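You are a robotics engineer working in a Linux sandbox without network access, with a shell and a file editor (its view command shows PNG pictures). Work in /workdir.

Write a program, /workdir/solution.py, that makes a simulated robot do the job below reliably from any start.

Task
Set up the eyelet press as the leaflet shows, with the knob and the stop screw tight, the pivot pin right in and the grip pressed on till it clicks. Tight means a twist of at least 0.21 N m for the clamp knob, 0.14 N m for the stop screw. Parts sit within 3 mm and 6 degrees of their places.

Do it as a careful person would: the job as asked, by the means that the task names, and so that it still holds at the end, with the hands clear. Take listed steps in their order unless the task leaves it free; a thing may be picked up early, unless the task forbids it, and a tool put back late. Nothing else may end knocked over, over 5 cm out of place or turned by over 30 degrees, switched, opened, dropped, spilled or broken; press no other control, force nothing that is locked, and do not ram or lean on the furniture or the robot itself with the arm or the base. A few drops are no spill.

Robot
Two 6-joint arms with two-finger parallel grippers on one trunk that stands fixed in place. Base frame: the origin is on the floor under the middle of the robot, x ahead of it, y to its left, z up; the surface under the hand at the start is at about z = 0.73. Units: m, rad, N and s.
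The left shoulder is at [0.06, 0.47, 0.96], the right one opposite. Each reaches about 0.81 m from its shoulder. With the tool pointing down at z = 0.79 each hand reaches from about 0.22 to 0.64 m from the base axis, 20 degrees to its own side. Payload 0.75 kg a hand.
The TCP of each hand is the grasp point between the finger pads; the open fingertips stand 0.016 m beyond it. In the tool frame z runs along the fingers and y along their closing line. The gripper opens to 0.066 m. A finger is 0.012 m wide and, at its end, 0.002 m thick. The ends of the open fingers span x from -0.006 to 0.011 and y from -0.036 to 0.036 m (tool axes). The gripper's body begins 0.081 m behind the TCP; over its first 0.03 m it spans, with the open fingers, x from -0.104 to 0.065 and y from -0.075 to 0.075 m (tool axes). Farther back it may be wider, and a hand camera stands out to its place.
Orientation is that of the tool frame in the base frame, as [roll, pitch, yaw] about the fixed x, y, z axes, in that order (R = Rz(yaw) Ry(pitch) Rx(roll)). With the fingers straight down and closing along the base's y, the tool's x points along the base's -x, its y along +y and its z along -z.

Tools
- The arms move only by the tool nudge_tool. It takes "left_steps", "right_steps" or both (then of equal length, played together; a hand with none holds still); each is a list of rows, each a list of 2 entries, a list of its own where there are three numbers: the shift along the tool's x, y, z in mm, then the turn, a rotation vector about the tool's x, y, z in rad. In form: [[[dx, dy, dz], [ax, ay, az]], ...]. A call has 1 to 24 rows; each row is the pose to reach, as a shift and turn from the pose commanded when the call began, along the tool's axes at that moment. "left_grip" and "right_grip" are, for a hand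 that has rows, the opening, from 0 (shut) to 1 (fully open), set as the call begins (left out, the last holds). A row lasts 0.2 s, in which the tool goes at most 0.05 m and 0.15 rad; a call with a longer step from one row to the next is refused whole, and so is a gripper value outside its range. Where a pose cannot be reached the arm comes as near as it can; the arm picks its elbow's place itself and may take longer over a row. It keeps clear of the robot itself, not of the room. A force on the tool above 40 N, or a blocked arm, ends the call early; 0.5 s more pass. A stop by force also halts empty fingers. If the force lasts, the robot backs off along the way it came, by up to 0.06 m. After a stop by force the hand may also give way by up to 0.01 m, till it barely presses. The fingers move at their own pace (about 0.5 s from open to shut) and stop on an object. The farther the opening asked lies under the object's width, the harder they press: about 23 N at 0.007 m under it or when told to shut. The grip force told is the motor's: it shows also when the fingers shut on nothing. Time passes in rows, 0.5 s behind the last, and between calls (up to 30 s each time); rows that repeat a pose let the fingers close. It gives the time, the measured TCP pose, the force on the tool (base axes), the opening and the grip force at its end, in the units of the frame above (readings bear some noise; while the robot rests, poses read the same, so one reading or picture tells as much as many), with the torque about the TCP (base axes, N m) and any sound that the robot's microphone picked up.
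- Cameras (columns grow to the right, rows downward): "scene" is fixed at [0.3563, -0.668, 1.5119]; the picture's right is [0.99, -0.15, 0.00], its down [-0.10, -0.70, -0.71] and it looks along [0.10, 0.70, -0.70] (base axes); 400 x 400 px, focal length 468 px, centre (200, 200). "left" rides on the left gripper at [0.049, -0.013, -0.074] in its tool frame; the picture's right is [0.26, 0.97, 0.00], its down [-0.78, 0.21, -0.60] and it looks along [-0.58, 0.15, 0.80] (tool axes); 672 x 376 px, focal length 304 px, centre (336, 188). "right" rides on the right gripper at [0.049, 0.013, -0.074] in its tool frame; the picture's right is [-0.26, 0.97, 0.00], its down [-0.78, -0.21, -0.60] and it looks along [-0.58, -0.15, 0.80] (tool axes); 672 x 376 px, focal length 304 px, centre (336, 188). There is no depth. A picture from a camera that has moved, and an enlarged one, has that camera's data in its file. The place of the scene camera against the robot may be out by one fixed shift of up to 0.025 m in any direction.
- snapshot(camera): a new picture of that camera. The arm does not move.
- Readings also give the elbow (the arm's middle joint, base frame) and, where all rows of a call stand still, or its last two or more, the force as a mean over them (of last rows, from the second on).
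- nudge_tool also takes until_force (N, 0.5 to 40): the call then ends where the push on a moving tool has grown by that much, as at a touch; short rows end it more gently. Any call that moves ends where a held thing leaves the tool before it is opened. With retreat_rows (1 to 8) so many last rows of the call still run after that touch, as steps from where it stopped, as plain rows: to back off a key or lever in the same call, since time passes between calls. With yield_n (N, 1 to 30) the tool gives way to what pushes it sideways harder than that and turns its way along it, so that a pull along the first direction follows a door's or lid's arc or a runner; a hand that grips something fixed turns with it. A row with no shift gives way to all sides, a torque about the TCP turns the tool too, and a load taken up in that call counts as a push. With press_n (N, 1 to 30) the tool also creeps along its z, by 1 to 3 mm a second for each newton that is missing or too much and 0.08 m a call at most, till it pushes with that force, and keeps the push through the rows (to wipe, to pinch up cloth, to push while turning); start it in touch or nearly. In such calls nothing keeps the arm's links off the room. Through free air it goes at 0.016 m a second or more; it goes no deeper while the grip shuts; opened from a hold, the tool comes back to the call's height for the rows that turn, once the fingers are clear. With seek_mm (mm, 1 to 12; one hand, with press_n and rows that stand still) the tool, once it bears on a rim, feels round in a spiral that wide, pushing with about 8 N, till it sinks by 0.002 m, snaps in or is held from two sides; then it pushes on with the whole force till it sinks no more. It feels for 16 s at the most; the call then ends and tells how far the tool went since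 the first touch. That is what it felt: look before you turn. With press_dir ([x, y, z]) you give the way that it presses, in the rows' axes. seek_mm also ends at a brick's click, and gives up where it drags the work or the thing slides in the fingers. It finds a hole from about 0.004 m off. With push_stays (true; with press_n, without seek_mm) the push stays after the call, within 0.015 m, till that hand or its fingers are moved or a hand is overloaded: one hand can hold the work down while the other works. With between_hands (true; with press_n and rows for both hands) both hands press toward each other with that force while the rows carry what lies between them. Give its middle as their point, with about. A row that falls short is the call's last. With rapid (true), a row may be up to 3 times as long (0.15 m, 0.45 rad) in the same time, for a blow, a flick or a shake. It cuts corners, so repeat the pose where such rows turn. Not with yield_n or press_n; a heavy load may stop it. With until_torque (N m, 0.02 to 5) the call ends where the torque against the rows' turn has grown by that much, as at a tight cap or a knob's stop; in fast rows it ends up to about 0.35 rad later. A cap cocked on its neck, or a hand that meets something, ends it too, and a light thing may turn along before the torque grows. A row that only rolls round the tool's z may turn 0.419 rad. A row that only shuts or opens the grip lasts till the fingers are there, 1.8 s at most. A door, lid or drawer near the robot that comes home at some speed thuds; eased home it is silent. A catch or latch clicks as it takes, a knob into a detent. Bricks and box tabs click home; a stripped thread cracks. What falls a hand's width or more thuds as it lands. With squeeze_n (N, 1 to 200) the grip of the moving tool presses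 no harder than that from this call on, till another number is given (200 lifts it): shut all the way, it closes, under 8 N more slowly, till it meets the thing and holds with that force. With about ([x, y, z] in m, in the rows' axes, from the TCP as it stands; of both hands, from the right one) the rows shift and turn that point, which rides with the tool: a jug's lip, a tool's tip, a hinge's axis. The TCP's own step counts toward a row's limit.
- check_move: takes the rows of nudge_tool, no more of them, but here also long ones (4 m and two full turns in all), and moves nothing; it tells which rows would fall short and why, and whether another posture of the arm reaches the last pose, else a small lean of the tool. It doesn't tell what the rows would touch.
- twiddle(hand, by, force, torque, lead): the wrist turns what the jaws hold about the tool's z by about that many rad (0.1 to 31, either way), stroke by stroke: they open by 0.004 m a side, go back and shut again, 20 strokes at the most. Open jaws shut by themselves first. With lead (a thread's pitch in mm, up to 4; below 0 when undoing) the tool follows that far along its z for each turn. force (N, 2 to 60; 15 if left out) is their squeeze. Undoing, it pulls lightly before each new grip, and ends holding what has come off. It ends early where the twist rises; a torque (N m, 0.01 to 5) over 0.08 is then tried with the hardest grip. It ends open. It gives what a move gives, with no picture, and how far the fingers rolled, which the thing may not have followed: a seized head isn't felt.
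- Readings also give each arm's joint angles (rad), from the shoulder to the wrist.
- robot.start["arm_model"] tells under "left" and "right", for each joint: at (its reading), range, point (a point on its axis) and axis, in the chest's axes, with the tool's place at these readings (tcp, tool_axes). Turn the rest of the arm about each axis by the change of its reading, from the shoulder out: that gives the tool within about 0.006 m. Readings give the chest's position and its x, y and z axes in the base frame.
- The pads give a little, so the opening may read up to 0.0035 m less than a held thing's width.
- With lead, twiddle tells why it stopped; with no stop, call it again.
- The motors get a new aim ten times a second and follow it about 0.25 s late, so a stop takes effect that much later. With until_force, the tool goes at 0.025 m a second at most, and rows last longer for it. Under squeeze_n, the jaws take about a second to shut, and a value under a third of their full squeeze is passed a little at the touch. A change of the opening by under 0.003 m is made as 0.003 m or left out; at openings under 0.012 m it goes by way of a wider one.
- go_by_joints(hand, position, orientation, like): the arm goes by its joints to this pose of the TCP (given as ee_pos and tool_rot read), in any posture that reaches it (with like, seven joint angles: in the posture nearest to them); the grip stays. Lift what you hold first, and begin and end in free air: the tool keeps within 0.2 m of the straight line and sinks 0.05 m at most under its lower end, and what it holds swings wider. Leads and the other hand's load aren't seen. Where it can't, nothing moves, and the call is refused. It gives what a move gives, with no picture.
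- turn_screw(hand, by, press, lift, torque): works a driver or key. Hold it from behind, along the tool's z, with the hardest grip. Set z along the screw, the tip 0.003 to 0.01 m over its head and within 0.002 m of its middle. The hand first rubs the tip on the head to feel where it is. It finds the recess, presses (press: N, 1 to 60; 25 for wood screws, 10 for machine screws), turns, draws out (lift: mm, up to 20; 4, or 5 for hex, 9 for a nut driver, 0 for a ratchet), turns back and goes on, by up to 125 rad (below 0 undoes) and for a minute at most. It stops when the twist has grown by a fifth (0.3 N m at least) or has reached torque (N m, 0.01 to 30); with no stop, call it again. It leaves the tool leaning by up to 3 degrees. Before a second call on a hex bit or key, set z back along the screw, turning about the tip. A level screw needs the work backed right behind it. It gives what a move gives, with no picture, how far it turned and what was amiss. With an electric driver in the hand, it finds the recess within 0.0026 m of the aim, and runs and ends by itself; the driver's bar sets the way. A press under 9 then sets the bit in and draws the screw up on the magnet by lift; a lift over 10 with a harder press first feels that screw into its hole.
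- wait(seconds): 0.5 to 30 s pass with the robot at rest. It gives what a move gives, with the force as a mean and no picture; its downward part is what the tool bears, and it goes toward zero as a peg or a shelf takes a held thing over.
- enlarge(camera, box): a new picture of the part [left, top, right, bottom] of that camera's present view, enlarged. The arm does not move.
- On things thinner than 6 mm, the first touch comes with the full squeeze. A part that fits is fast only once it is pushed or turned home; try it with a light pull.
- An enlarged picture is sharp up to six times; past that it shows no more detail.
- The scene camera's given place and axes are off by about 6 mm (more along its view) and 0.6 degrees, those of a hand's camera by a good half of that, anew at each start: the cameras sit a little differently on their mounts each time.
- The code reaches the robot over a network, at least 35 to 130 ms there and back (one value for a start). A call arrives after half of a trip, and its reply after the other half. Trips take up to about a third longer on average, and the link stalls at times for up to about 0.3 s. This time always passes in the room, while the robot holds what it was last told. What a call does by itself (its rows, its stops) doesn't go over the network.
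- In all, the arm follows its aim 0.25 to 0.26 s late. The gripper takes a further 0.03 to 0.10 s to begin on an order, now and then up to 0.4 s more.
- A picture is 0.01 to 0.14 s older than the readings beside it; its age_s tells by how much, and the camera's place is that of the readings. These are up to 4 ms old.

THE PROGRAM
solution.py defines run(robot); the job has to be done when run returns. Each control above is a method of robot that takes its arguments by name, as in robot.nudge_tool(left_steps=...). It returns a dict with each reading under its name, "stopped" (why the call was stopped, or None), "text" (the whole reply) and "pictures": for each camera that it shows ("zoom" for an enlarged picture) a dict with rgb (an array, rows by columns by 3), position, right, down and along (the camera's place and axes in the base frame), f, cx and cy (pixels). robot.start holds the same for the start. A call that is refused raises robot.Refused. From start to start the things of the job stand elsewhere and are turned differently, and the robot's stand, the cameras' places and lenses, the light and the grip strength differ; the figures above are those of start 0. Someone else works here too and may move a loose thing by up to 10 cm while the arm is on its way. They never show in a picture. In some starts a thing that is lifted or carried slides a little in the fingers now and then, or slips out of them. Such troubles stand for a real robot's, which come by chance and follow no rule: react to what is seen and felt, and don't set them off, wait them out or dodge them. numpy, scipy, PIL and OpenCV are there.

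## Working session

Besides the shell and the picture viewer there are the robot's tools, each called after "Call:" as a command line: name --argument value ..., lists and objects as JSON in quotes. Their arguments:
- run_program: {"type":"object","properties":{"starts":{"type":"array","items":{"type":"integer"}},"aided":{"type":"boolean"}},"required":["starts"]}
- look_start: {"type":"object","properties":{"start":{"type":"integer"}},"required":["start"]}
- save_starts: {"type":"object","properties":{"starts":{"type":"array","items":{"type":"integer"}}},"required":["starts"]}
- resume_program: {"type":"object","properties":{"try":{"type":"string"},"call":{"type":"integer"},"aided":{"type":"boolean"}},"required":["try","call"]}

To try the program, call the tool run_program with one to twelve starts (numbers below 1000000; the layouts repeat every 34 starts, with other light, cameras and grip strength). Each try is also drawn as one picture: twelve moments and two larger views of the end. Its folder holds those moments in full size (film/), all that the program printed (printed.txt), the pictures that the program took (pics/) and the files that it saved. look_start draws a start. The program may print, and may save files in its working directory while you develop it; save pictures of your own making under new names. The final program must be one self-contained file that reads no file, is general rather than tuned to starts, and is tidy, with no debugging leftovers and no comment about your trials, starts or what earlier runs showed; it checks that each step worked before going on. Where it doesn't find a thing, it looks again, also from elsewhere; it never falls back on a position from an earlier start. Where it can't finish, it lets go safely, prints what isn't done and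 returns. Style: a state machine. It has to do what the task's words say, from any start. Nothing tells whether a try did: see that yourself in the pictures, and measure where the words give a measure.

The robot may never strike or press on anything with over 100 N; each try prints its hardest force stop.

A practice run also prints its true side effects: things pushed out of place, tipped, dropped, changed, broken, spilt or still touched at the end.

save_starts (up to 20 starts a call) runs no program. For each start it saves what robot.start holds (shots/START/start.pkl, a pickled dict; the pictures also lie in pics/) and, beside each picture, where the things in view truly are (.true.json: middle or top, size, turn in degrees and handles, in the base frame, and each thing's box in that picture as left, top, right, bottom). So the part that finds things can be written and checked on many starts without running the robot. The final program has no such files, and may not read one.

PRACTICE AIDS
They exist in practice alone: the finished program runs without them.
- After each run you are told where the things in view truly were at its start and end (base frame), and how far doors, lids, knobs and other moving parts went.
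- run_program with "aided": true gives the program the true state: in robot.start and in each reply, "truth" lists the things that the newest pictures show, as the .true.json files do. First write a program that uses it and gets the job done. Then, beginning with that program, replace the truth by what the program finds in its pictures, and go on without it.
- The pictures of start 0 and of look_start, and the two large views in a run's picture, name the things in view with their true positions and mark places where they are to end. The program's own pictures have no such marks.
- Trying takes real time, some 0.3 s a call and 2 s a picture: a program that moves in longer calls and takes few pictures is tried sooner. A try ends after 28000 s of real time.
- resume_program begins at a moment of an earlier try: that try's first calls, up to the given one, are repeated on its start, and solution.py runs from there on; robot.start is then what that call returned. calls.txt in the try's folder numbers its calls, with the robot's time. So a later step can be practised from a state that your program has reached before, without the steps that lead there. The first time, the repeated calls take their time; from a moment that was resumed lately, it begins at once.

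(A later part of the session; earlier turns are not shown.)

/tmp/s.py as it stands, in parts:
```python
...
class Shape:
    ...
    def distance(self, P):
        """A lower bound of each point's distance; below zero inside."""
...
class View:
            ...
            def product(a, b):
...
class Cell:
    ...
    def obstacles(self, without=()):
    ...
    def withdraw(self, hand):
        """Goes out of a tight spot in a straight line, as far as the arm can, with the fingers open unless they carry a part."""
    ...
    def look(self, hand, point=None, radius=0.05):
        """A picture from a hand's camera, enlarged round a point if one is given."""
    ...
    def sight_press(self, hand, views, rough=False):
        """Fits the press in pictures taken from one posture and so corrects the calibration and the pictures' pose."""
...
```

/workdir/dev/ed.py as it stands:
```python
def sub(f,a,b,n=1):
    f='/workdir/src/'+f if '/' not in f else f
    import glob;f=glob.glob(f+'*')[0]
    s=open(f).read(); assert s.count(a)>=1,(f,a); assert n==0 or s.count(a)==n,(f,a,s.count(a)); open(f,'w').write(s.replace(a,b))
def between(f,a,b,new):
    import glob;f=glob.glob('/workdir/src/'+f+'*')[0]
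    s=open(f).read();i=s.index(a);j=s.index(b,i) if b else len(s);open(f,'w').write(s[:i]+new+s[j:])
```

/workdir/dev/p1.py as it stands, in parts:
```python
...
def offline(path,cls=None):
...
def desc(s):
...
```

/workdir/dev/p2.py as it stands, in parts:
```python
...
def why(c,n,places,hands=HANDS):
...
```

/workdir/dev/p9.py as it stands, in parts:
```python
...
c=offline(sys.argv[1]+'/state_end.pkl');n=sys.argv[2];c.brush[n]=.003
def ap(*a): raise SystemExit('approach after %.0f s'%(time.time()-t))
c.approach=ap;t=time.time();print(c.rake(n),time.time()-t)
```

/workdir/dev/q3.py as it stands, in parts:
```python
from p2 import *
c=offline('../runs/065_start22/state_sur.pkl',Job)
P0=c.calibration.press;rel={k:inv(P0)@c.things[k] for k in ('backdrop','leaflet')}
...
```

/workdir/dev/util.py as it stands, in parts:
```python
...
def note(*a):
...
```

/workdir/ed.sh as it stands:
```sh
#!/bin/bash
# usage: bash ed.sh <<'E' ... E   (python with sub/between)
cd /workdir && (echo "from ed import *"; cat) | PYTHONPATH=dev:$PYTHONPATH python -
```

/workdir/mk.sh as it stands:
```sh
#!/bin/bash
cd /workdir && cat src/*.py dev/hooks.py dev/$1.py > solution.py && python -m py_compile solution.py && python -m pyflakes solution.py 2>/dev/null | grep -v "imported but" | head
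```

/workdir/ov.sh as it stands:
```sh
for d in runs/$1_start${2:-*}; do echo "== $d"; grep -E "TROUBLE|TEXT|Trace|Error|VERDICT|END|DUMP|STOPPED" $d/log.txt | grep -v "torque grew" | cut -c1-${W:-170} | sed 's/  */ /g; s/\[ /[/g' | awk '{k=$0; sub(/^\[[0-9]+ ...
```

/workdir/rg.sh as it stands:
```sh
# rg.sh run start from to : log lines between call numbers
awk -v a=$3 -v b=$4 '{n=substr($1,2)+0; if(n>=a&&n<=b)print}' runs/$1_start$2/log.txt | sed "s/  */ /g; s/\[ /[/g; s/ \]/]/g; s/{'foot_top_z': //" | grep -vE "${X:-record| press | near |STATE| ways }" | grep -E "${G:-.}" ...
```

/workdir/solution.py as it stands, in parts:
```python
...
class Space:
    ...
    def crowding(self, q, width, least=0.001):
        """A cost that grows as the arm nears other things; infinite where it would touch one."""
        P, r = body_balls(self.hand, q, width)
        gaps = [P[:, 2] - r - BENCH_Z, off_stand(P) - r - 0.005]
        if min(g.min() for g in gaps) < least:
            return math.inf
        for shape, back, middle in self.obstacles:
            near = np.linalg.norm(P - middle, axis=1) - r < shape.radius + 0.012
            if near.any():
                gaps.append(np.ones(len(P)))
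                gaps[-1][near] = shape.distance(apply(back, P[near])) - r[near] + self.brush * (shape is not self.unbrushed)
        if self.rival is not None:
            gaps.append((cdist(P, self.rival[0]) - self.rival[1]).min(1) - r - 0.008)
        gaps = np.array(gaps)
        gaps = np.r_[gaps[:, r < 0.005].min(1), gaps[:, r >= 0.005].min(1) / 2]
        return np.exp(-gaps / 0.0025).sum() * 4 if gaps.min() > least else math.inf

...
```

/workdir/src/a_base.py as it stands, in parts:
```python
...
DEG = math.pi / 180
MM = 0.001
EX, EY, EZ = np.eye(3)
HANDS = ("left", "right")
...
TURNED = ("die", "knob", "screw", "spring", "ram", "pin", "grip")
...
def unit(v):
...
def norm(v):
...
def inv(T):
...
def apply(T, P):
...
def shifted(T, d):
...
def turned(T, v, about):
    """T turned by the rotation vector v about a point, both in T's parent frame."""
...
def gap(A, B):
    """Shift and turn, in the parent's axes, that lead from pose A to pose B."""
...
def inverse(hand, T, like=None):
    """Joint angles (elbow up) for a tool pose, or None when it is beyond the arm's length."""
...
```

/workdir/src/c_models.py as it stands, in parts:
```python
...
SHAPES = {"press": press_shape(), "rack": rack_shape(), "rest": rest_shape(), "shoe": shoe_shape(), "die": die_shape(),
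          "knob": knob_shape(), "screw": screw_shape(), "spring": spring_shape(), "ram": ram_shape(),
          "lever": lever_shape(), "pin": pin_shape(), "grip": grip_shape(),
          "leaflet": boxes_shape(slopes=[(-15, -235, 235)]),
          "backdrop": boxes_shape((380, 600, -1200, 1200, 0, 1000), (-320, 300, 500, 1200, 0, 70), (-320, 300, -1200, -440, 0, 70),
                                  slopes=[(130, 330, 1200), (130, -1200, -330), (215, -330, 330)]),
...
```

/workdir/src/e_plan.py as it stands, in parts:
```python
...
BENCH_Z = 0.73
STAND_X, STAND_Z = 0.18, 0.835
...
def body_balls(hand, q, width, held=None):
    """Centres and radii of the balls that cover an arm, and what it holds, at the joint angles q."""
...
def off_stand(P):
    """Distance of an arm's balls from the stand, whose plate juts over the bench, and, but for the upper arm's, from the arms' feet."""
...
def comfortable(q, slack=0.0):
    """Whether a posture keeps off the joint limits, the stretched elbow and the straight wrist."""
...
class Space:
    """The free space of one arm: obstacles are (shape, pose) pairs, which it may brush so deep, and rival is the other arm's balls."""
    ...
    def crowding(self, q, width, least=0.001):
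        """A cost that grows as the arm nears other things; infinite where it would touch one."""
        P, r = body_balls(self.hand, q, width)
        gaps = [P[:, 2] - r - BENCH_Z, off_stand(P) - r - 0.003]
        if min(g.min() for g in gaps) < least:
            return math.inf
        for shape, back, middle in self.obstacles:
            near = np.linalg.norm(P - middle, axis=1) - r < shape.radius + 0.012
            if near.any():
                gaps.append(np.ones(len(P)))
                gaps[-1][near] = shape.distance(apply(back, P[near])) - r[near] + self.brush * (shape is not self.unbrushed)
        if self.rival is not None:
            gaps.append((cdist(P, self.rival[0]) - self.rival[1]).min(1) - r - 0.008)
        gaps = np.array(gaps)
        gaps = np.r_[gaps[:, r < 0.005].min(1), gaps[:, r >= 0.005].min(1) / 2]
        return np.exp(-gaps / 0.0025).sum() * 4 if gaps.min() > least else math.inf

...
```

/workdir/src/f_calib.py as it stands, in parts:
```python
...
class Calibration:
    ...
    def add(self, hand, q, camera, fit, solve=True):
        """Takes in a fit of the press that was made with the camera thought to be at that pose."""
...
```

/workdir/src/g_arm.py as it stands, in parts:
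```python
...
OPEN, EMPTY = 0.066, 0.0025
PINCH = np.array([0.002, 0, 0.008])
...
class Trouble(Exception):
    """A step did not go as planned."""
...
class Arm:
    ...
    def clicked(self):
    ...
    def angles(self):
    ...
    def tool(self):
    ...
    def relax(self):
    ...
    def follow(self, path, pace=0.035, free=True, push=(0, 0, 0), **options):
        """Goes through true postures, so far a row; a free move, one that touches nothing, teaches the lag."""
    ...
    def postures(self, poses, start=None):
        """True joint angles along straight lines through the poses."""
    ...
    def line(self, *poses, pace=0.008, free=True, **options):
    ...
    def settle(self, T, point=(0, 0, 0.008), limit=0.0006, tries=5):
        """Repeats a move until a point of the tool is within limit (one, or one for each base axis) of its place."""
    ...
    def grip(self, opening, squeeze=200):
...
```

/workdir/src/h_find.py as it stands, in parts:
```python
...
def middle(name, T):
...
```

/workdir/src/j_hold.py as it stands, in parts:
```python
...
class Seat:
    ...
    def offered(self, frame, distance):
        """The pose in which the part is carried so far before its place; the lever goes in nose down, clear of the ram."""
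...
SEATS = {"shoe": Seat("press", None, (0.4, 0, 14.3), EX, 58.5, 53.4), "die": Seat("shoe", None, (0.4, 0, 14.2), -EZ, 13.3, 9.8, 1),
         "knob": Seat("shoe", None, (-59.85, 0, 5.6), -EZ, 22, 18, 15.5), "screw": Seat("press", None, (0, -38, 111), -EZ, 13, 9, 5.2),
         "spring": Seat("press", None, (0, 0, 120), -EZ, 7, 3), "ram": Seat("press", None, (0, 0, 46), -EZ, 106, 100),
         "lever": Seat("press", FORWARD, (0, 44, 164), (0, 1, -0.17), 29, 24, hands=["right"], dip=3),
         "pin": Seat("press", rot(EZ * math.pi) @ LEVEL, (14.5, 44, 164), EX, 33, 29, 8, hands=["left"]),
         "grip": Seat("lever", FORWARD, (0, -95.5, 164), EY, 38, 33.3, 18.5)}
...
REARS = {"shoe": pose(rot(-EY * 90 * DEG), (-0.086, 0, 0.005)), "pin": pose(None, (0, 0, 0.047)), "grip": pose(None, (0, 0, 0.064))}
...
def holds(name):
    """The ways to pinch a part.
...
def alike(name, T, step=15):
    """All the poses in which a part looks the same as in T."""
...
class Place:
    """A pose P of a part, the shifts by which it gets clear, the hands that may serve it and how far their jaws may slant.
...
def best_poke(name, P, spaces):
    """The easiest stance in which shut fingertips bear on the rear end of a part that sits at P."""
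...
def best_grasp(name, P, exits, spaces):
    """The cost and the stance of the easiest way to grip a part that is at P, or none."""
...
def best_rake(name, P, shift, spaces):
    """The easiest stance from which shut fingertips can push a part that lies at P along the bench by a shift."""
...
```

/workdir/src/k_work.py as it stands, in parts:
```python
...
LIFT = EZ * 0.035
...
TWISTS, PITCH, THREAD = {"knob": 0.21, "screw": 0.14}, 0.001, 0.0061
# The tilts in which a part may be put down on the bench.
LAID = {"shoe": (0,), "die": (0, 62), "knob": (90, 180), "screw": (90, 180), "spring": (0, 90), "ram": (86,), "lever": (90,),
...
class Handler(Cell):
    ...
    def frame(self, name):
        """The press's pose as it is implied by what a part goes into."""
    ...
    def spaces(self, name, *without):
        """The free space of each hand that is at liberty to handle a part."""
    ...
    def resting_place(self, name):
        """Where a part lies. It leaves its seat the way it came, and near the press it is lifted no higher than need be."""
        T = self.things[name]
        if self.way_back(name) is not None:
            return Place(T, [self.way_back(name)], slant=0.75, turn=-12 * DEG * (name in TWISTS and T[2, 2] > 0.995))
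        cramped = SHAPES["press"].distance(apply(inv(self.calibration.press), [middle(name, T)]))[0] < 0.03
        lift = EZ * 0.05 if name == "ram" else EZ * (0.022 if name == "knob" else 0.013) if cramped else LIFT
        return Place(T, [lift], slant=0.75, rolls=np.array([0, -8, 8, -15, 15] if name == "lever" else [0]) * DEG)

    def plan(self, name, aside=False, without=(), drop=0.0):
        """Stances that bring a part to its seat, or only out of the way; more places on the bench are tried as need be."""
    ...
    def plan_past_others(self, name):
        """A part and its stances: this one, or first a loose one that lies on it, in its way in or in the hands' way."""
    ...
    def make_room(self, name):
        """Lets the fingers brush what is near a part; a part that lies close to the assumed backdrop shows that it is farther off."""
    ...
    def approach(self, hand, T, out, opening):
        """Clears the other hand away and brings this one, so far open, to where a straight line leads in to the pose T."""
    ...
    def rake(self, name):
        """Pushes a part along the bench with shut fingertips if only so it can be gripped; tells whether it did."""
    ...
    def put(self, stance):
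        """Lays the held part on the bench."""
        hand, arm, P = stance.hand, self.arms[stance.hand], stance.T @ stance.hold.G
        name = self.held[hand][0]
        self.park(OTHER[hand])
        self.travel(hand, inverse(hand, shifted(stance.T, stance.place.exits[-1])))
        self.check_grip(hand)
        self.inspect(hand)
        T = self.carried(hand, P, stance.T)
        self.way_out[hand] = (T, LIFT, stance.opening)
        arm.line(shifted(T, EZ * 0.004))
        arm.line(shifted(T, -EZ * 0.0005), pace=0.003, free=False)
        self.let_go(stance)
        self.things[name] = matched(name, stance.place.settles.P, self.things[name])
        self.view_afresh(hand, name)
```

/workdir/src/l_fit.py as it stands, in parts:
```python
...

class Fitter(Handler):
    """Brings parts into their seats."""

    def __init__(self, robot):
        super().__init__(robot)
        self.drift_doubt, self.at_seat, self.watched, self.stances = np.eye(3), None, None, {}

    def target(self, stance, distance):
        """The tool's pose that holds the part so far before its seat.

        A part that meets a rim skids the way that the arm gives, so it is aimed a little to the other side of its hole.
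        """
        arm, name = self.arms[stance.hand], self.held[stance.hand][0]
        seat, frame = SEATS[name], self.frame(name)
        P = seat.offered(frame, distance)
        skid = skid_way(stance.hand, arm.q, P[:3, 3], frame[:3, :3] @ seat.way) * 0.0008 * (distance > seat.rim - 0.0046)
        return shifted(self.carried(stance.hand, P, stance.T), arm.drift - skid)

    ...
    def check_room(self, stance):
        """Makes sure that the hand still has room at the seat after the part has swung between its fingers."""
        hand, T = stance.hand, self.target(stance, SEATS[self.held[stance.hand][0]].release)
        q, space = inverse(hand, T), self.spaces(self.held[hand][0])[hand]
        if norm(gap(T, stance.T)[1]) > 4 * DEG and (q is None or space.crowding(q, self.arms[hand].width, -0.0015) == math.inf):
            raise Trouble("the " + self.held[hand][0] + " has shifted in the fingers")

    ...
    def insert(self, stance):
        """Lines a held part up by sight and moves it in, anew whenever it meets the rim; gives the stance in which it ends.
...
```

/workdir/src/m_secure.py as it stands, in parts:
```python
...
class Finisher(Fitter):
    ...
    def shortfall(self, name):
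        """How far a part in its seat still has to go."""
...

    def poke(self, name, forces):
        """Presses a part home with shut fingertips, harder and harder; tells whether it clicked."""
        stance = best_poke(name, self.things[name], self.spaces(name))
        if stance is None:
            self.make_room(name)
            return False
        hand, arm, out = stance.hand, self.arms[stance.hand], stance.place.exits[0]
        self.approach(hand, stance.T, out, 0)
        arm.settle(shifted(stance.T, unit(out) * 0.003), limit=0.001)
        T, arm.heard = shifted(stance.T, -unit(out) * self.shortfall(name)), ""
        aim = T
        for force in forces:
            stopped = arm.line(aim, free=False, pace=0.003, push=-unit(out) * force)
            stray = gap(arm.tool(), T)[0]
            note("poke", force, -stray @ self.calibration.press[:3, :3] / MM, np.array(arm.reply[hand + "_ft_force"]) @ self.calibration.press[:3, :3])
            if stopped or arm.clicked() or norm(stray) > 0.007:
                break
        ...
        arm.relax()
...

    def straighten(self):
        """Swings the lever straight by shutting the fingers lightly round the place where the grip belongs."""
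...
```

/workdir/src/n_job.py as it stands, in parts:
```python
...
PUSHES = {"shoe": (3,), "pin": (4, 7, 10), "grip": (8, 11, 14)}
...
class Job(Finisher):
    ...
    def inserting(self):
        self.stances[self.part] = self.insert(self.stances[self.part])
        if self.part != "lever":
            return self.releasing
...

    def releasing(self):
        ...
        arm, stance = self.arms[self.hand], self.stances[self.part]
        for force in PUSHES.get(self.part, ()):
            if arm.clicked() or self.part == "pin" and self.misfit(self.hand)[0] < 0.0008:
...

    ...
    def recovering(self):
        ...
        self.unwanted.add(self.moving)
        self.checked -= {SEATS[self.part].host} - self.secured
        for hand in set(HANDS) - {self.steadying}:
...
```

```bash
cd /workdir && grep -n -A14 "def shoe_shape" src/c_models.py; grep -n "\.release" src/*.py | cut -c1-170; grep "record die" runs/065_start22/log.txt | head -3;  G="MOVED|PLAN|screw" X=zzz W=150 bash rg.sh 065 21 0 400 | grep -v STATE | head -50
```

```text
177:def shoe_shape():
178-    """Origin under the die's hole; x is the way it slides in."""
179-    s = Shape(0.8)
180-    w, nose, cut, top = V(14.88), V(19.93), V(2.82), V(9.53)
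181-    tail = nose - 106
182-    s.prism([(tail, -w), (nose - cut, -w), (nose, cut - w), (nose, w - cut), (nose - cut, w), (tail, w)], 0, top)
183-    s.hole(V(6.38), top)
184-    s.hole(V(3.63), top, at(V(-60.02), 0))
185-    return s.done()
186-
187-
188-def rack_shape():
189-    s = Shape(1.5)
190-    top = V(10.86)
191-    s.prism(rect(-54, 54, -95, 95), 0, top)
src/j_hold.py:10:        self.entry, self.rim, self.release, self.dip = entry * MM, rim * MM, release * MM, dip * DEG
src/k_work.py:98:        out, chain = frame[:3, :3] @ seat.way * (seat.release - seat.entry), []
src/k_work.py:103:                places.append(Place(seat.offered(frame, seat.release), [out] + [out + EZ * 0.02] * (name == "shoe"), seat.hands,
src/l_fit.py:139:        hand, T = stance.hand, self.target(stance, SEATS[self.held[stance.hand][0]].release)
src/l_fit.py:181:        last, lined_up = SEATS[name].release - 0.002, arm.drift
[71] record die 0.728 [227.69  89.68 751.64] [-0. -0.  1.] -1.23
[74] record die 0.873 [226.43  91.3  751.69] [0. 0. 1.] -0.554
[76] record die 0.857 [226.2   91.11 751.66] [0. 0. 1.] -0.331
[64] try screw 0.671 246 0.931 False False False [573.19 86.4 736.68] -1.21
[72] try screw 0.678 243 0.939 False False False [573.78 86.74 735.65] -2.15
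[72] record screw 0.678 [572.73 87.65 737.72] [-0.77 0.54 0.34] 2.15
[85] PLAN spring r c0.6+0.0 t10 | r c0.4+0.0 t10
[93] MOVED spring by [-0.18 -1.99 0.] tilt 0 0 since 92
[102] MOVED spring by [1.27 2.9 -5.] tilt 3 0 since 101
[104] PLAN shoe l c3.1+3.5 t40 | l c2.3+3.5 t40
[116] PLAN shoe l c3.0+0.0 t40
[145] PLAN die l c10.4+1.0 t50 | l c1.1+1.0 t50 | r c1.0+2.0 t55 | r c4.9+2.0 t55
[154] PLAN die l c1.3+0.0 t50 | r c1.0+2.0 t55 | r c4.9+2.0 t55
[164] PLAN die r c0.9+2.0 t55 | r c4.9+2.0 t55
[182] PLAN die r c9.3+0.0 t56
[197] MOVED die by [0. 0. -2.] tilt 0 0 since 196
[201] PLAN knob l c1.1+1.6 t30 | l c0.7+1.6 t60
[213] PLAN knob l c0.7+0.0 t60
[394] PLAN screw 
[394] TROUBLE there is no way to handle the screw 
[394] PLAN screw 
[394] TROUBLE there is no way to handle the screw 
[394] PLAN screw 
```

```bash
cd /workdir && X=zzz W=150 bash rg.sh 065 21 394 420 | grep -vE "STATE|PLAN screw $|no way" | head; cd dev; cat > q6.py <<'E'
from p2 import *
c=offline(sys.argv[1]+'/state_%s.pkl'%sys.argv[2],Job)
import matplotlib
E
python q6.py ../runs/065_start21 sur 2>&1 | tail -1; ls ../runs/065_start21/dbg | grep -E "screw" | tr '\n' ' '; cd ..; python dev/mont.py pics/m1.png 2 1 1.0 runs/065_start21/dbg/00[56]*survey* runs/065_start21/dbg/0072*screw_conf* runs/065_start21/dbg/04*sharp_screw*
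```

```text
[394] press left 0.76 791 [0.06 0.8 0.24]
[394] seated shoe 0.831 308 0.915 5 [-0.22 0.36 -0.08] [-0.38 0.07 0.] 0.907
[394] seated die 0.773 378 0.811 5 [0.08 -0.08 0.53] [0.37 -0.07 0.] 0.76
[394] TRUE die [2.93 3.98 25.55] yaw 165.0 tilt 0 
[394] rake left 11.4 [81.41 -47. 0.] [0.32 -0.56 -0.77] [0.94 0.1 0.32]
[403] MOVED screw by [7.69 -3.73 0.] tilt 70 70 since 402
[404] MOVED screw by [10.68 -4.01 0.] tilt 70 70 since 403
[405] MOVED screw by [10.77 -3.01 0.] tilt 70 70 since 404
[406] MOVED screw by [8.87 -1.83 0.] tilt 70 70 since 405
[407] MOVED screw by [9.86 -1.92 0.] tilt 70 70 since 406
ModuleNotFoundError: No module named 'matplotlib'
0064_019_screw_try.jpg 0072_023_screw_conf.jpg 0414_091_sharp_screw.jpg 
```

View /workdir/pics/m1.png

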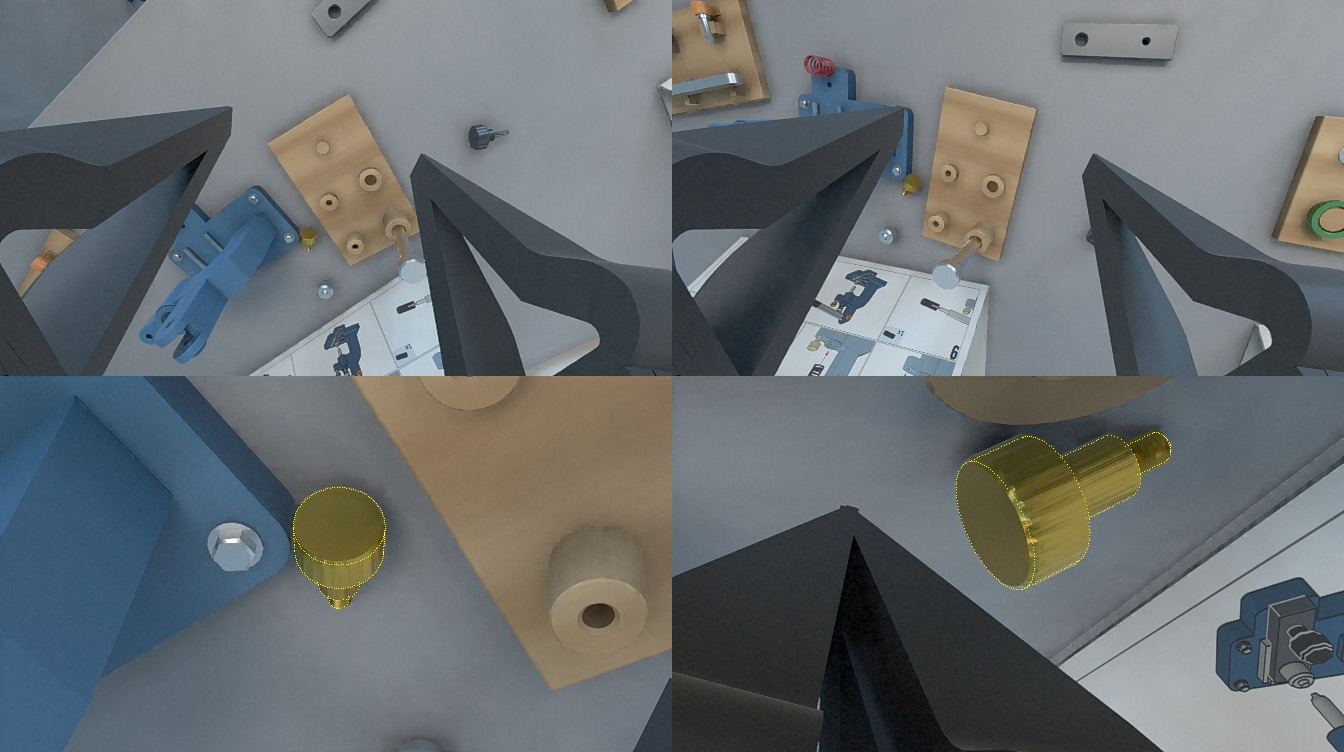

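```bash
cd /workdir/dev; cat > q6.py <<'E'
from p2 import *
c=offline(sys.argv[1]+'/state_sur.pkl',Job);n=sys.argv[2]
for p in list(SEATS)[:list(SEATS).index(n)]:
    c.things[p]=c.calibration.press@SEATS[p].T;c.placed.add(p)
pl=c.resting_place(n);why(c,n,[pl]);names={id(v):k for k,v in SHAPES.items()}
for h in HANDS:
    sp=Space(h,c.obstacles((n,)),OPEN);out=[]
    for H in holds(n):
        for A in alike(n,pl.P):
            T=A@inv(H.G);q=inverse(h,T)
            if q is None or T[2,2]>-.1 or not comfortable(q): continue
            B,r=body_balls(h,q,H.width+.007);g={'bench':(B[:,2]-r).min()-BENCH_Z}
            for sh,back,_ in sp.obstacles: g[names[id(sh)]]=(sh.distance(apply(back,B))-r).min()
            out.append((round(min(g.values())/MM,1),round(math.acos(min(1,-T[2,2]))/DEG),round(H.width/MM),round(T[2,1],2),np.round(T[:3,2],2),{k:round(float(v)/MM,1) for k,v in g.items() if v<.003}))
    out.sort(key=lambda o:-o[0])
    for o in out[:12]: print(h,*o)
E
python q6.py ../runs/065_start21 screw; grep -n -B1 -A8 '"screw"' ../src/c_models.py | head -40
```

```text
      screw left {(21, 'far'): 400, (21, 'lim1'): 23, (21, 'press'): 106, (21, 'ram'): 29, (21, 'rack'): 72, (21, 'q5'): 25, (21, 'lim5'): 53, (21, 'lim3'): 76, (21, 'bench'): 8, (10, 'far'): 162}
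      screw right {(21, 'far'): 792, (10, 'far'): 162}
left -2.6 24 21 -0.24 [ 0.18 -0.37 -0.91] {'bench': 2.6, 'rack': 1.1, 'ram': -0.9, 'press': -2.6}
left -2.7 39 21 -0.47 [ 0.25 -0.57 -0.78] {'bench': -0.6, 'rack': -2.7, 'press': -0.8}
left -2.9 17 21 -0.24 [ 0.03 -0.29 -0.96] {'rack': 1.5, 'ram': -2.9, 'press': -2.7}
left -2.9 33 21 0.24 [ 0.32 -0.43 -0.84] {'bench': 1.9, 'rack': -1.8, 'press': -2.9}
left -3.2 33 21 -0.24 [ 0.32 -0.43 -0.84] {'bench': 2.3, 'rack': -0.6, 'press': -3.2}
left -3.6 17 21 -0.24 [ 0.03 -0.29 -0.96] {'bench': 2.2, 'rack': 1.6, 'ram': -1.9, 'press': -3.6}
left -3.7 39 21 -0.47 [ 0.25 -0.57 -0.78] {'bench': -1.6, 'rack': -3.7, 'press': -1.8}
left -3.7 30 21 0.0 [ 0.41 -0.29 -0.86] {'rack': 1.7, 'press': -3.7}
left -3.8 20 21 0.0 [ 0.28 -0.2  -0.94] {'rack': 1.9, 'press': -3.8}
left -4.0 30 21 0.0 [ 0.41 -0.29 -0.86] {'press': -4.0}
left -4.0 42 21 0.24 [ 0.61 -0.27 -0.75] {'bench': 2.1, 'press': -4.0}
left -4.0 42 21 -0.24 [ 0.61 -0.27 -0.75] {'bench': 1.6, 'press': -4.0}
224-SHAPES = {"press": press_shape(), "rack": rack_shape(), "rest": rest_shape(), "shoe": shoe_shape(), "die": die_shape(),
225:          "knob": knob_shape(), "screw": screw_shape(), "spring": spring_shape(), "ram": ram_shape(),
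226-          "lever": lever_shape(), "pin": pin_shape(), "grip": grip_shape(),
227-          "leaflet": boxes_shape(slopes=[(-15, -235, 235)]),
228-          "backdrop": boxes_shape((380, 600, -1200, 1200, 0, 1000), (-320, 300, 500, 1200, 0, 70), (-320, 300, -1200, -440, 0, 70),
229-                                  slopes=[(130, 330, 1200), (130, -1200, -330), (215, -330, 330)]),
230-          "unknown": boxes_shape((-300, 500, -700, 700, 0, 190), (220, 500, -700, 700, 0, 280)),
231-          "clutter": boxes_shape((-450, 500, -700, 700, 0, 125), slopes=[(70, -700, 700)]),
232-          "palm": boxes_shape((-35, 35, -75, 75, -110, -81), (-35, 35, -35, 35, -220, -100), (-110, -35, -30, 30, -150, -90),
233-                              (35, 68, -28, 28, -97, -68))}
```

```bash
cd /workdir/dev; sed -i "s#'/state_sur.pkl'#'/state_%s.pkl'%sys.argv[3]#; s/for A in alike(n,pl.P):/for A in alike(n,pl.P,5):/; s/^pl=c.rest/DEPTHS['screw']=(7,11.5,13.5)\npl=c.rest/; s/round(H.width\/MM),round(T/round(H.width\/MM),round(H.cost,1),round(T/; s/out\[:12\]/out[:8]/" q6.py; python q6.py ../runs/065_start21 screw sur; python q6.py ../runs/065_start21 screw end
```

```text
      screw left {(21, 'far'): 600, (21, 'lim1'): 31, (21, 'press'): 159, (21, 'ram'): 47, (21, 'rack'): 108, (21, 'q5'): 37, (21, 'lim5'): 80, (21, 'lim3'): 114, (21, 'bench'): 12, (10, 'far'): 248}
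      screw right {(21, 'far'): 1188, (10, 'far'): 248}
left -1.4 34 21 8.0 -0.32 [ 0.3  -0.48 -0.83] {'bench': 2.9, 'rack': -0.6, 'press': -1.4}
left -1.5 36 21 6.0 -0.4 [ 0.27 -0.53 -0.81] {'bench': 0.8, 'rack': -1.2, 'press': -1.5}
left -1.8 36 21 1.6 0.4 [ 0.27 -0.53 -0.81] {'bench': 0.5, 'rack': -1.8, 'press': -1.8}
left -1.8 34 21 3.6 0.32 [ 0.3  -0.48 -0.83] {'bench': 2.5, 'rack': -1.8, 'press': -1.5}
left -1.9 22 21 4.8 -0.16 [ 0.21 -0.31 -0.93] {'rack': 1.0, 'ram': -0.7, 'press': -1.9}
left -1.9 31 21 8.0 -0.16 [ 0.35 -0.39 -0.85] {'rack': 1.0, 'press': -1.9}
left -2.0 14 21 4.0 -0.16 [ 0.06 -0.23 -0.97] {'rack': 1.9, 'ram': -0.8, 'press': -2.0}
left -2.0 24 21 4.8 -0.24 [ 0.18 -0.37 -0.91] {'rack': 1.0, 'ram': -2.0, 'press': -1.7}
      screw left {(21, 'far'): 864, (21, 'lim1'): 193, (21, 'q3'): 28, (21, 'ram'): 19, (21, 'bench'): 6, (21, 'press'): 71, (21, 'rack'): 7, (10, 'far'): 246, (10, 'q3'): 2}
      screw right {(21, 'far'): 1188, (10, 'far'): 248}
left 1.9 33 21 4.8 -0.47 [ 0.45 -0.29 -0.84] {'bench': 2.0, 'press': 1.9}
left 1.8 33 21 4.0 -0.54 [ 0.33 -0.44 -0.84] {'bench': 1.8, 'rack': 1.9}
left 1.4 33 21 4.0 0.54 [ 0.33 -0.44 -0.84] {'bench': 1.7, 'rack': 2.0, 'press': 1.4}
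left 1.2 36 21 4.8 -0.54 [ 0.47 -0.35 -0.81] {'bench': 1.2, 'rack': 2.5, 'press': 1.2}
left 1.0 33 21 2.8 -0.47 [ 0.45 -0.29 -0.84] {'bench': 1.0}
left 0.7 33 21 2.0 0.54 [ 0.33 -0.44 -0.84] {'bench': 0.7, 'rack': 1.0, 'press': 1.7}
left 0.3 33 21 4.4 -0.47 [ 0.45 -0.29 -0.84] {'bench': 0.3, 'press': 2.8}
left 0.1 36 21 2.8 -0.54 [ 0.47 -0.35 -0.81] {'bench': 0.1, 'rack': 1.3}
```

```bash
cd /workdir
uniq -c runs/064_start30/printed.txt | cut -c1-150; for s in 20 23 24 25 26 27 28 29; do echo "== $s"; uniq -c runs/064_start$s/printed.txt | cut -c1-130; done; W=130 bash ov.sh 065 30;  W=130 bash ov.sh 065 24
```

```text
      1 Trouble while fitting the ram: the ram has shifted in the fingers
      1 Trouble while fitting the ram: the ram is not where it was
      5 Trouble while fitting the ram: there is no way to handle the ram
      2 Trouble while fitting the ram: the ram does not go in
      1 Trouble while fitting the ram: the ram is not in its seat
      1 Trouble while fitting the ram: the ram is not where it was
      1 Trouble while fitting the ram: the ram is not in its seat
      1 Trouble while fitting the ram: the ram was not found
      1 Trouble while fitting the ram: the ram is not in its seat
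      1 Trouble while fitting the ram: the ram was not found
      1 Trouble while fitting the ram: the ram is not in its seat
      1 Trouble while fitting the ram: the ram was not found
      1 Not fitted, or not confirmed: ram, lever, pin, grip
== 20
      1 The press is set up.
== 23
      2 Trouble while fitting the lever: the right arm cannot follow a line
      8 Trouble while fitting the lever: the right arm was stopped: the force on the tool passed its limit at 40 N (the r
      1 Trouble while fitting the grip: the grip lies otherwise than was thought
      1 The press is set up.
== 24
      1 Trouble while fitting the shoe: the shoe lies otherwise than was thought
      1 Trouble while fitting the screw: there is no way to handle the screw
      1 Trouble while fitting the screw: the left arm was stopped: the held thing left the tool
      1 The press is set up.
== 25
      1 Trouble while fitting the shoe: the shoe is not where it was
      1 The press is set up.
== 26
      1 The press is set up.
== 27
      1 Trouble while fitting the lever: the fingers missed the lever
      1 Trouble while fitting the lever: the lever is not where it was
      1 Trouble while fitting the lever: there is no way to handle the lever
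      1 The press is set up.
== 28
      1 The press is set up.
== 29
      1 The press is set up.
== runs/065_start30
[73] DUMP sur real 102 robot 69
[652] TEXT ['heard: snap']
[714] VERDICT shoe [-2 -3 -1] die [-2 -3 -1] knob [-1 -3 -1] screw [-1 -3 0] spring [-2 -3 -1] ram [-1 -3 -1] lever [-1 -4 -1] pi
[714] END t 1736.2 {'shoe': 0.25, 'die': 0.25, 'knob': 0.25, 'screw': 0.25, 'spring': 0.25, 'ram': 0.25, 'lever': 0.75, 'grip': 0.
[714] DUMP end real 1253 robot 1143
== runs/065_start24
[88] DUMP sur real 135 robot 88
[367] TROUBLE there is no way to handle the screw 
[380] STOPPED nudge_tool stopped in row 5 (left hand): the held thing left the tool; the commanded pose is now the measured one
[382] TROUBLE the screw has slipped out 
[533] TROUBLE the spring is not where it was 
[747] TEXT ['heard: snap']
[835] VERDICT shoe [-9 -1 0] die [-8 -1 0] knob [-8 -1 0] screw [-8 -2 0] spring [-7 -1 0] ram [-7 -2 0] lever [-8 -2 0] pi
[835] END t 2240.8 {'shoe': 0.25, 'die': 0.25, 'knob': 0.25, 'screw': 2.5, 'spring': 1.75, 'ram': 0.25, 'lever': 0.75, 'grip': 0.2
[835] DUMP end real 1411 robot 1242
```

```bash
cd /workdir && bash ed.sh <<'E'
sub('e_','off_stand(P) - r - 0.003]','off_stand(P) - r - 0.005]')
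# shoe in two stages
sub('k_','''        out, chain = frame[:3, :3] @ seat.way * (seat.release - seat.entry), []''','''        release = STARTED if name == "shoe" and frame[0, 3] < STAND_X + 0.215 else seat.release
        out, chain = frame[:3, :3] @ seat.way * (release - seat.entry), []''')
sub('k_','Place(seat.offered(frame, seat.release), [out]','Place(seat.offered(frame, release), [out]')
sub('k_','''# The tilts in which''','''# Close to the robot's stand the shoe can be held only by its front half, and so is let go this far before its seat.
STARTED = 0.015
# The tilts in which''')
sub('l_','''        hand, T = stance.hand, self.target(stance, SEATS[self.held[stance.hand][0]].release)''','''        hand, T = stance.hand, self.target(stance, self.release(stance))''')
sub('l_','SEATS[name].release - 0.002, arm.drift','self.release(stance) - 0.002, arm.drift')
sub('l_','''    def target(self, stance, distance):''','''    def release(self, stance):
        """How far before its seat a stance has the part."""
        return SEATS[self.held[stance.hand][0]].entry - norm(stance.place.exits[0])

    def target(self, stance, distance):''')
sub('n_','''        for force in PUSHES.get(self.part, ()):''','''        for force in () if self.part == "shoe" and self.release(stance) > STARTED / 2 else PUSHES.get(self.part, ()):''')
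between('m_','    def poke(','    def straighten','''    def engage(self, stance):
        """Brings shut fingertips right behind a part that is to be pressed home, or grips it."""
        hand, arm, out = stance.hand, self.arms[stance.hand], stance.place.exits[0]
        if stance.hold.width:
            self.approach(hand, stance.T, stance.back * 0.05, stance.opening)
            self.sight_press(hand, [self.look(hand)])
            arm.settle(stance.T, PINCH, (0.0015, 0.0006, 0.001))
            arm.grip(0)
        else:
            self.approach(hand, stance.T, out, 0)
            arm.settle(shifted(stance.T, unit(out) * 0.003), limit=0.001)

    def poke(self, name, forces):
        """Presses a part home, harder and harder; tells whether it clicked. With no room behind it, the shoe is gripped for this."""
        P, way = self.things[name], -(self.things[name] @ REARS[name])[:3, 2]
        stance = best_poke(name, P, self.spaces(name))
        if name == "shoe" and (stance is None or P[0, 3] < STAND_X + 0.215):
            stance = best_grasp(name, P, [way * self.shortfall(name)], self.spaces(name, *self.placed & {"die"}))[1] or stance
        if stance is None:
            self.make_room(name)
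            return False
        self.engage(stance)
        arm, T = self.arms[stance.hand], shifted(stance.T, way * self.shortfall(name))
        aim, arm.heard = T, ""
        for force in forces:
            stopped = arm.line(aim, free=False, pace=0.003, push=way * force)
            stray = gap(arm.tool(), T)[0]
            note("poke", force, -stray @ self.calibration.press[:3, :3] / MM, np.array(arm.reply[stance.hand + "_ft_force"]) @ self.calibration.press[:3, :3])
            if stopped or arm.clicked() or norm(stray) > 0.007:
                break
            aim = shifted(aim, stray - way * (stray @ way))
        arm.relax()
        self.withdraw(stance.hand)
        return arm.clicked()

''')
# finer spins
sub('k_','''        return Place(T, [lift], slant=0.75, rolls=np.array([0, -8, 8, -15, 15] if name == "lever" else [0]) * DEG)''','''        rolls = (0, -8, 8, -15, 15) if name == "lever" else (0, -5, 5) if name in TURNED and self.brush[name] else (0,)
        return Place(T, [lift], slant=0.75, rolls=np.multiply(rolls, DEG))''')
# put
sub('k_','''        """Lays the held part on the bench."""''','''        """Lays the held part on the bench, and lets go as well if it meets the bench early."""''')
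sub('k_','''        arm.line(shifted(T, EZ * 0.004))
        arm.line(shifted(T, -EZ * 0.0005), pace=0.003, free=False)
''','''        descent = arm.postures([shifted(T, EZ * 0.004)], arm.angles())
        with contextlib.suppress(Trouble):
            arm.follow(descent, 0.008)
            arm.line(shifted(T, -EZ * 0.0005), pace=0.003, free=False)
''')
# shifted -> plan anew
sub('l_','''raise Trouble("the " + self.held[hand][0] + " has shifted in the fingers")''','''raise Shifted("the " + self.held[hand][0] + " has shifted in the fingers")''')
sub('l_','''class Fitter(Handler):''','''class Shifted(Trouble):
    """A part sits in the fingers otherwise than its stance needs."""


class Fitter(Handler):''')
sub('n_','''        self.stances[self.part] = self.insert(self.stances[self.part])
''','''        """Moves the part into its seat; one that has shifted in the fingers gets a new plan."""
        try:
            self.stances[self.part] = self.insert(self.stances[self.part])
        except Shifted:
            note("TROUBLE shifted")
            self.troubles[self.part] += 1
            return self.choosing
''')
sub('n_','''        self.checked -= {SEATS[self.part].host} - self.secured''','''        self.checked -= {"die", "spring"} if self.part == "ram" else {SEATS[self.part].host} - self.secured''')
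E
grep -n "def between" -A8 dev/ed.py; grep -n "at_seat" src/*.py; sed -n '/def straighten/,+2p' src/m_secure.py; grep -n "def on_workplace" -A6 src/*.py
```

```text
5:def between(f,a,b,new):
6-    import glob;f=glob.glob('/workdir/src/'+f+'*')[0]
7-    s=open(f).read();i=s.index(a);j=s.index(b,i) if b else len(s);open(f,'w').write(s[:i]+new+s[j:])
src/l_fit.py:22:        self.drift_doubt, self.at_seat, self.watched, self.stances = np.eye(3), None, None, {}
src/l_fit.py:288:        self.way_out[hand], self.at_seat = (stance.T, stance.place.exits[0], stance.opening), name
src/n_job.py:280:                if name == self.at_seat != "lever":
    def straighten(self):
        """Swings the lever straight by shutting the fingers lightly round the place where the grip belongs."""
        stance = best_grasp("grip", shifted(self.things["grip"], self.sway()), [], self.spaces("grip"))[1]
src/h_find.py:61:def on_workplace(P):
src/h_find.py-62-    """Which points, in the press's frame, lie on the stretch of bench that belongs to this job."""
src/h_find.py-63-    return (P[..., 0] > -0.31) & (P[..., 0] < 0.19) & (P[..., 1] > -0.37) & (P[..., 1] < 0.5)
src/h_find.py-64-
src/h_find.py-65-
src/h_find.py-66-def best_of(scored, n):
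src/h_find.py-67-    return [item[1] for item in sorted(scored, key=lambda item: -item[0])[:n]]
```

```bash
cd /workdir && bash ed.sh <<'E'
sub('k_','''if only so it can be gripped; tells whether it did."""''','''if only so it can be gripped; tells whether it did.

        The spot that it is pushed to should serve even if it turns on the way.
        """''')
sub('k_','itertools.product((0.04, 0.08), range(0, 360, 30))','itertools.product((0.022, 0.045, 0.08), range(0, 360, 30))')
sub('k_','''                cost = best_grasp(name, shifted(P, shift), [LIFT], spaces)[0]
                if cost < math.inf and (stance := best_rake(name, P, shift, spaces)):
                    options.append((-cost / 2 - stance.cost - 40 * length, stance))''','''                ends = [shifted(turned(P, EZ * turn * DEG, middle(name, P)), shift) for turn in (0, -40, 40)]
                costs = [best_grasp(name, T, [LIFT], spaces)[0] for T in ends]
                if min(costs) < math.inf and (stance := best_rake(name, P, shift, spaces)):
                    note("rake option", length, angle, np.array(costs), stance.cost)
                    options.append((-np.minimum(costs, 80).mean() / 2 - stance.cost - 40 * length, stance))''')
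E
cat > dev/q7.py <<'E'
from p2 import *
c=offline(sys.argv[1]+'/state_%s.pkl'%sys.argv[3],Job);n=sys.argv[2]
for p in list(SEATS)[:list(SEATS).index(n)]:
    c.things[p]=c.calibration.press@SEATS[p].T;c.placed.add(p)
c.brush.clear()
for b in (0,.0015,.003,.0045):
    c.brush[n]=b;t=time.time();m,ch=c.plan_past_others(n);print(b,m,'%.0fs'%(time.time()-t),' | '.join(desc(s) for s in ch))
    if ch and len(sys.argv)<5: break
if len(sys.argv)>4:
    def ap(*a): raise SystemExit('approach after %.0f s'%(time.time()-t))
    c.brush[n]=.003;c.approach=ap;t=time.time();print(c.rake(n),time.time()-t)
E
cd dev; N=1 python q7.py ../runs/065_start21 screw sur r & (python q7.py ../runs/065_start22 shoe sur; python q7.py ../runs/065_start31 shoe sur; python q7.py ../runs/065_start23 lever sur; python q7.py ../runs/065_start21 screw end) > /tmp/o2; wait; cat /tmp/o2
```

```text
0 screw 17s 
0.0015 screw 20s 
0.003 spring 9s r c3.5+0.9 t10 w22 | r c0.1+0.9 t10 w22
0.0045 screw 12s l c9.3+7.6 t31 w21 | l c2.1+7.6 t50 w21 | r c1.3+1.6 t30 w21 | r c0.5+1.6 t60 w21
rake option 0.02 0 [36.25 20.36 23.36] 10.19
rake option 0.02 330 [35.29 18.47   inf] 7.73
rake option 0.04 0 [  inf 20.81 25.94] 11.38
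rake option 0.04 330 [  inf 24.62   inf] 8.29
rake left 10.19 [36.  0.  0.] [ 0.25 -0.43 -0.87] [ 0.06  0.9  -0.43]
0 die 5s l c0.4+0.9 t10 w22 | l c0.7+0.9 t10 w22
0 shoe 1s 
0.0015 shoe 1s 
0.003 shoe 1s 
0.0045 shoe 1s 
0 lever 16s l c0.4+1.4 t20 w12 | l c9.8+1.4 t55 w12 | l c2.0+2.3 t0 w15 | l c2.1+2.3 t0 w15 | r c3.5+2.3 t10 w15 | r c3.1+2.3 t89 w15
0 screw 8s 
0.0015 screw 8s 
0.003 screw 8s 
0.0045 screw 8s approach after 10 s
```

```bash
cd /workdir/dev; cat > q8.py <<'E'
from p2 import *
def walk(c,tag):
    t0=time.time();out=[]
    for n in 'shoe die knob screw spring ram lever grip'.split():
        for _ in range(12):
            m,ch=c.plan_past_others(n)
            if not ch:
                out.append('%s:NONE'%n)
                if c.brush[n]>.002:
                    def ap(hand,T,out,o): raise StopIteration
                    c.approach=ap;got=[]
                    globals()['note']=lambda *a: got.append(a)
                    import p1,util;util.note=globals()['note']
                    try: c.rake(n)
                    except StopIteration:
                        s=[a for a in got if a[0]=='rake'][0][3]*MM;c.things[n]=shifted(c.things[n],s-unit(s)*.007);out.append('rake%s'%np.round(s[:2]/MM));continue
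                if c.brush[n]>=.006: out.append('FAIL');break
                c.make_room(n);continue
            if len(ch)>2 or m!=n or max(s.cost for s in ch)>8 or ch[0].hold.cost>6: out.append('%s:%s'%(m,' '.join('%s%.0f+%.0f'%(s.hand[0],s.cost,s.hold.cost) for s in ch)))
            c.things[m]=ch[-1].place.P
            if m==n: break
        for p in [n]+['pin']*(n=='lever'):
            if p=='pin':
                ch=c.plan(p)
                if len(ch)!=2: out.append('pin:%d'%len(ch))
            c.things[p]=c.calibration.press@SEATS[p].T;c.placed.add(p)
    print(tag,'%.0fs'%(time.time()-t0),' | '.join(out),flush=True)
if __name__=='__main__':
    for r in sys.argv[1:]: walk(offline('../runs/'+r+'/state_sur.pkl',Job),r)
E
python q8.py 065_start22 065_start21 065_start24 & python q8.py 065_start31 065_start27 056_start214 > /tmp/o2; wait; cat /tmp/o2
```

```text
065_start22 58s die:l0+1 l1+1 | shoe:r3+5 r5+5 l2+1 l8+1 | die:l3+2 l10+2 | knob:l2+3 l1+3 l9+1 l4+1 | spring:l0+0 l0+0 r0+1 r1+1 | pin:4
065_start21 48s spring:r1+0 r0+0 | die:l11+1 l1+1 r1+2 r5+2 | screw:NONE | screw:NONE | ram:l1+2 l0+2 | screw:l11+4 l2+4 | pin:4
065_start24 46s screw:NONE | screw:l6+4 l1+4 r1+2 r0+2 | spring:l0+0 l0+0 r0+1 r0+1 | pin:4
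065_start31 129s shoe:NONE | shoe:NONE | shoe:NONE | rake[59.  0.] | die:l1+1 l1+1 l0+2 l4+2 | pin:4
065_start27 64s die:l2+6 l1+6 l2+2 l5+2 | lever:r0+5 r18+5 r3+2 r3+2
056_start214 50s ram:l0+2 l1+2 | die:l6+3 l1+3 l0+2 l3+2 | knob:l1+3 l1+3 l1+2 l1+2 | lever:l2+1 l9+1 l3+2 l2+2 r3+2 r3+2
```

```bash
cd /workdir; for f in runs/0[456]*/log.txt; do awk -v f=$f '/STATE/{part=$4} /PLAN ram/{if(part!="ram" && !done){print substr(f,6,13), part, $0; done=1}}' $f; done | cut -c1-120; grep -h "record ram" runs/056_start214/log.txt | head -5
```

```text
049_start52/l knob [168] PLAN ram l c0.4+1.6 t60 | l c0.7+1.6 t26
050_start78/l die [127] PLAN ram l c0.2+1.9 t70 | l c1.1+1.9 t16
051_start86/l knob [195] PLAN ram l c0.4+1.6 t60 | l c0.7+1.6 t26
056_start214/ die [119] PLAN ram l c0.2+1.9 t70 | l c1.1+1.9 t16
063_start222/ knob [176] PLAN ram l c0.4+1.6 t60 | l c0.7+1.6 t26
[124] record ram 0.843 [248.59 440.62 796.95] [-0. -0.  1.] 0.448
[126] record ram 0.823 [248.19 440.81 796.98] [-0. -0.  1.] 0.14
[141] record ram 0.751 [278.27  99.97 740.25] [-0.    1.    0.06] -1.17
[625] record ram 0.701 [278.55 100.3  740.25] [-0.    1.    0.06] -0.857
[627] record ram 0.668 [278.55 100.6  740.17] [-0.01  1.    0.06] -0.791
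```

```bash
cd /workdir && cat dev/t10.py && bash ed.sh <<'E'
sub('n_','''                print("Trouble while fitting the", self.part + ":", str(trouble)[:80])
''','''                if str(trouble) != last:
                    print("Trouble while fitting the", self.part + ":", (last := str(trouble))[:80])
''')
sub('n_','''        state = self.calibrating
        while''','''        state, last = self.calibrating, None
        while''')
E
./mk.sh t10
```

```text
def verdict(c):
    B=inv(c.calibration.press);out=[]
    for n in SEATS:
        t=DEV.truth.get(TN[n])
        if t: out.append('%s %s'%(n,np.round((apply(B,t['centre'])-middle(n,SEATS[n].T))/MM).astype(int)))
    note('VERDICT',*out)
class DevJob(Job):
    def fetching(self):
        if not hasattr(self,'dumped'): self.dumped=1;dump(self,'sur',DEV.truth)
        return Job.fetching(self)
    def checking(self):
        n=self.part
        try: return Job.checking(self)
        finally: tr(self,n)
def run(robot):
    robot=Spy(robot);c=DEV.cell=DevJob(robot)
    try: c.run()
    except Exception: note(traceback.format_exc());print('CRASH')
    verdict(c);note('END t',c.arms['left'].reply['time_s'],dict(c.troubles));dump(c,'end',DEV.truth);pickle.dump(DEV.moves,open('moves.pkl','wb'))
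```

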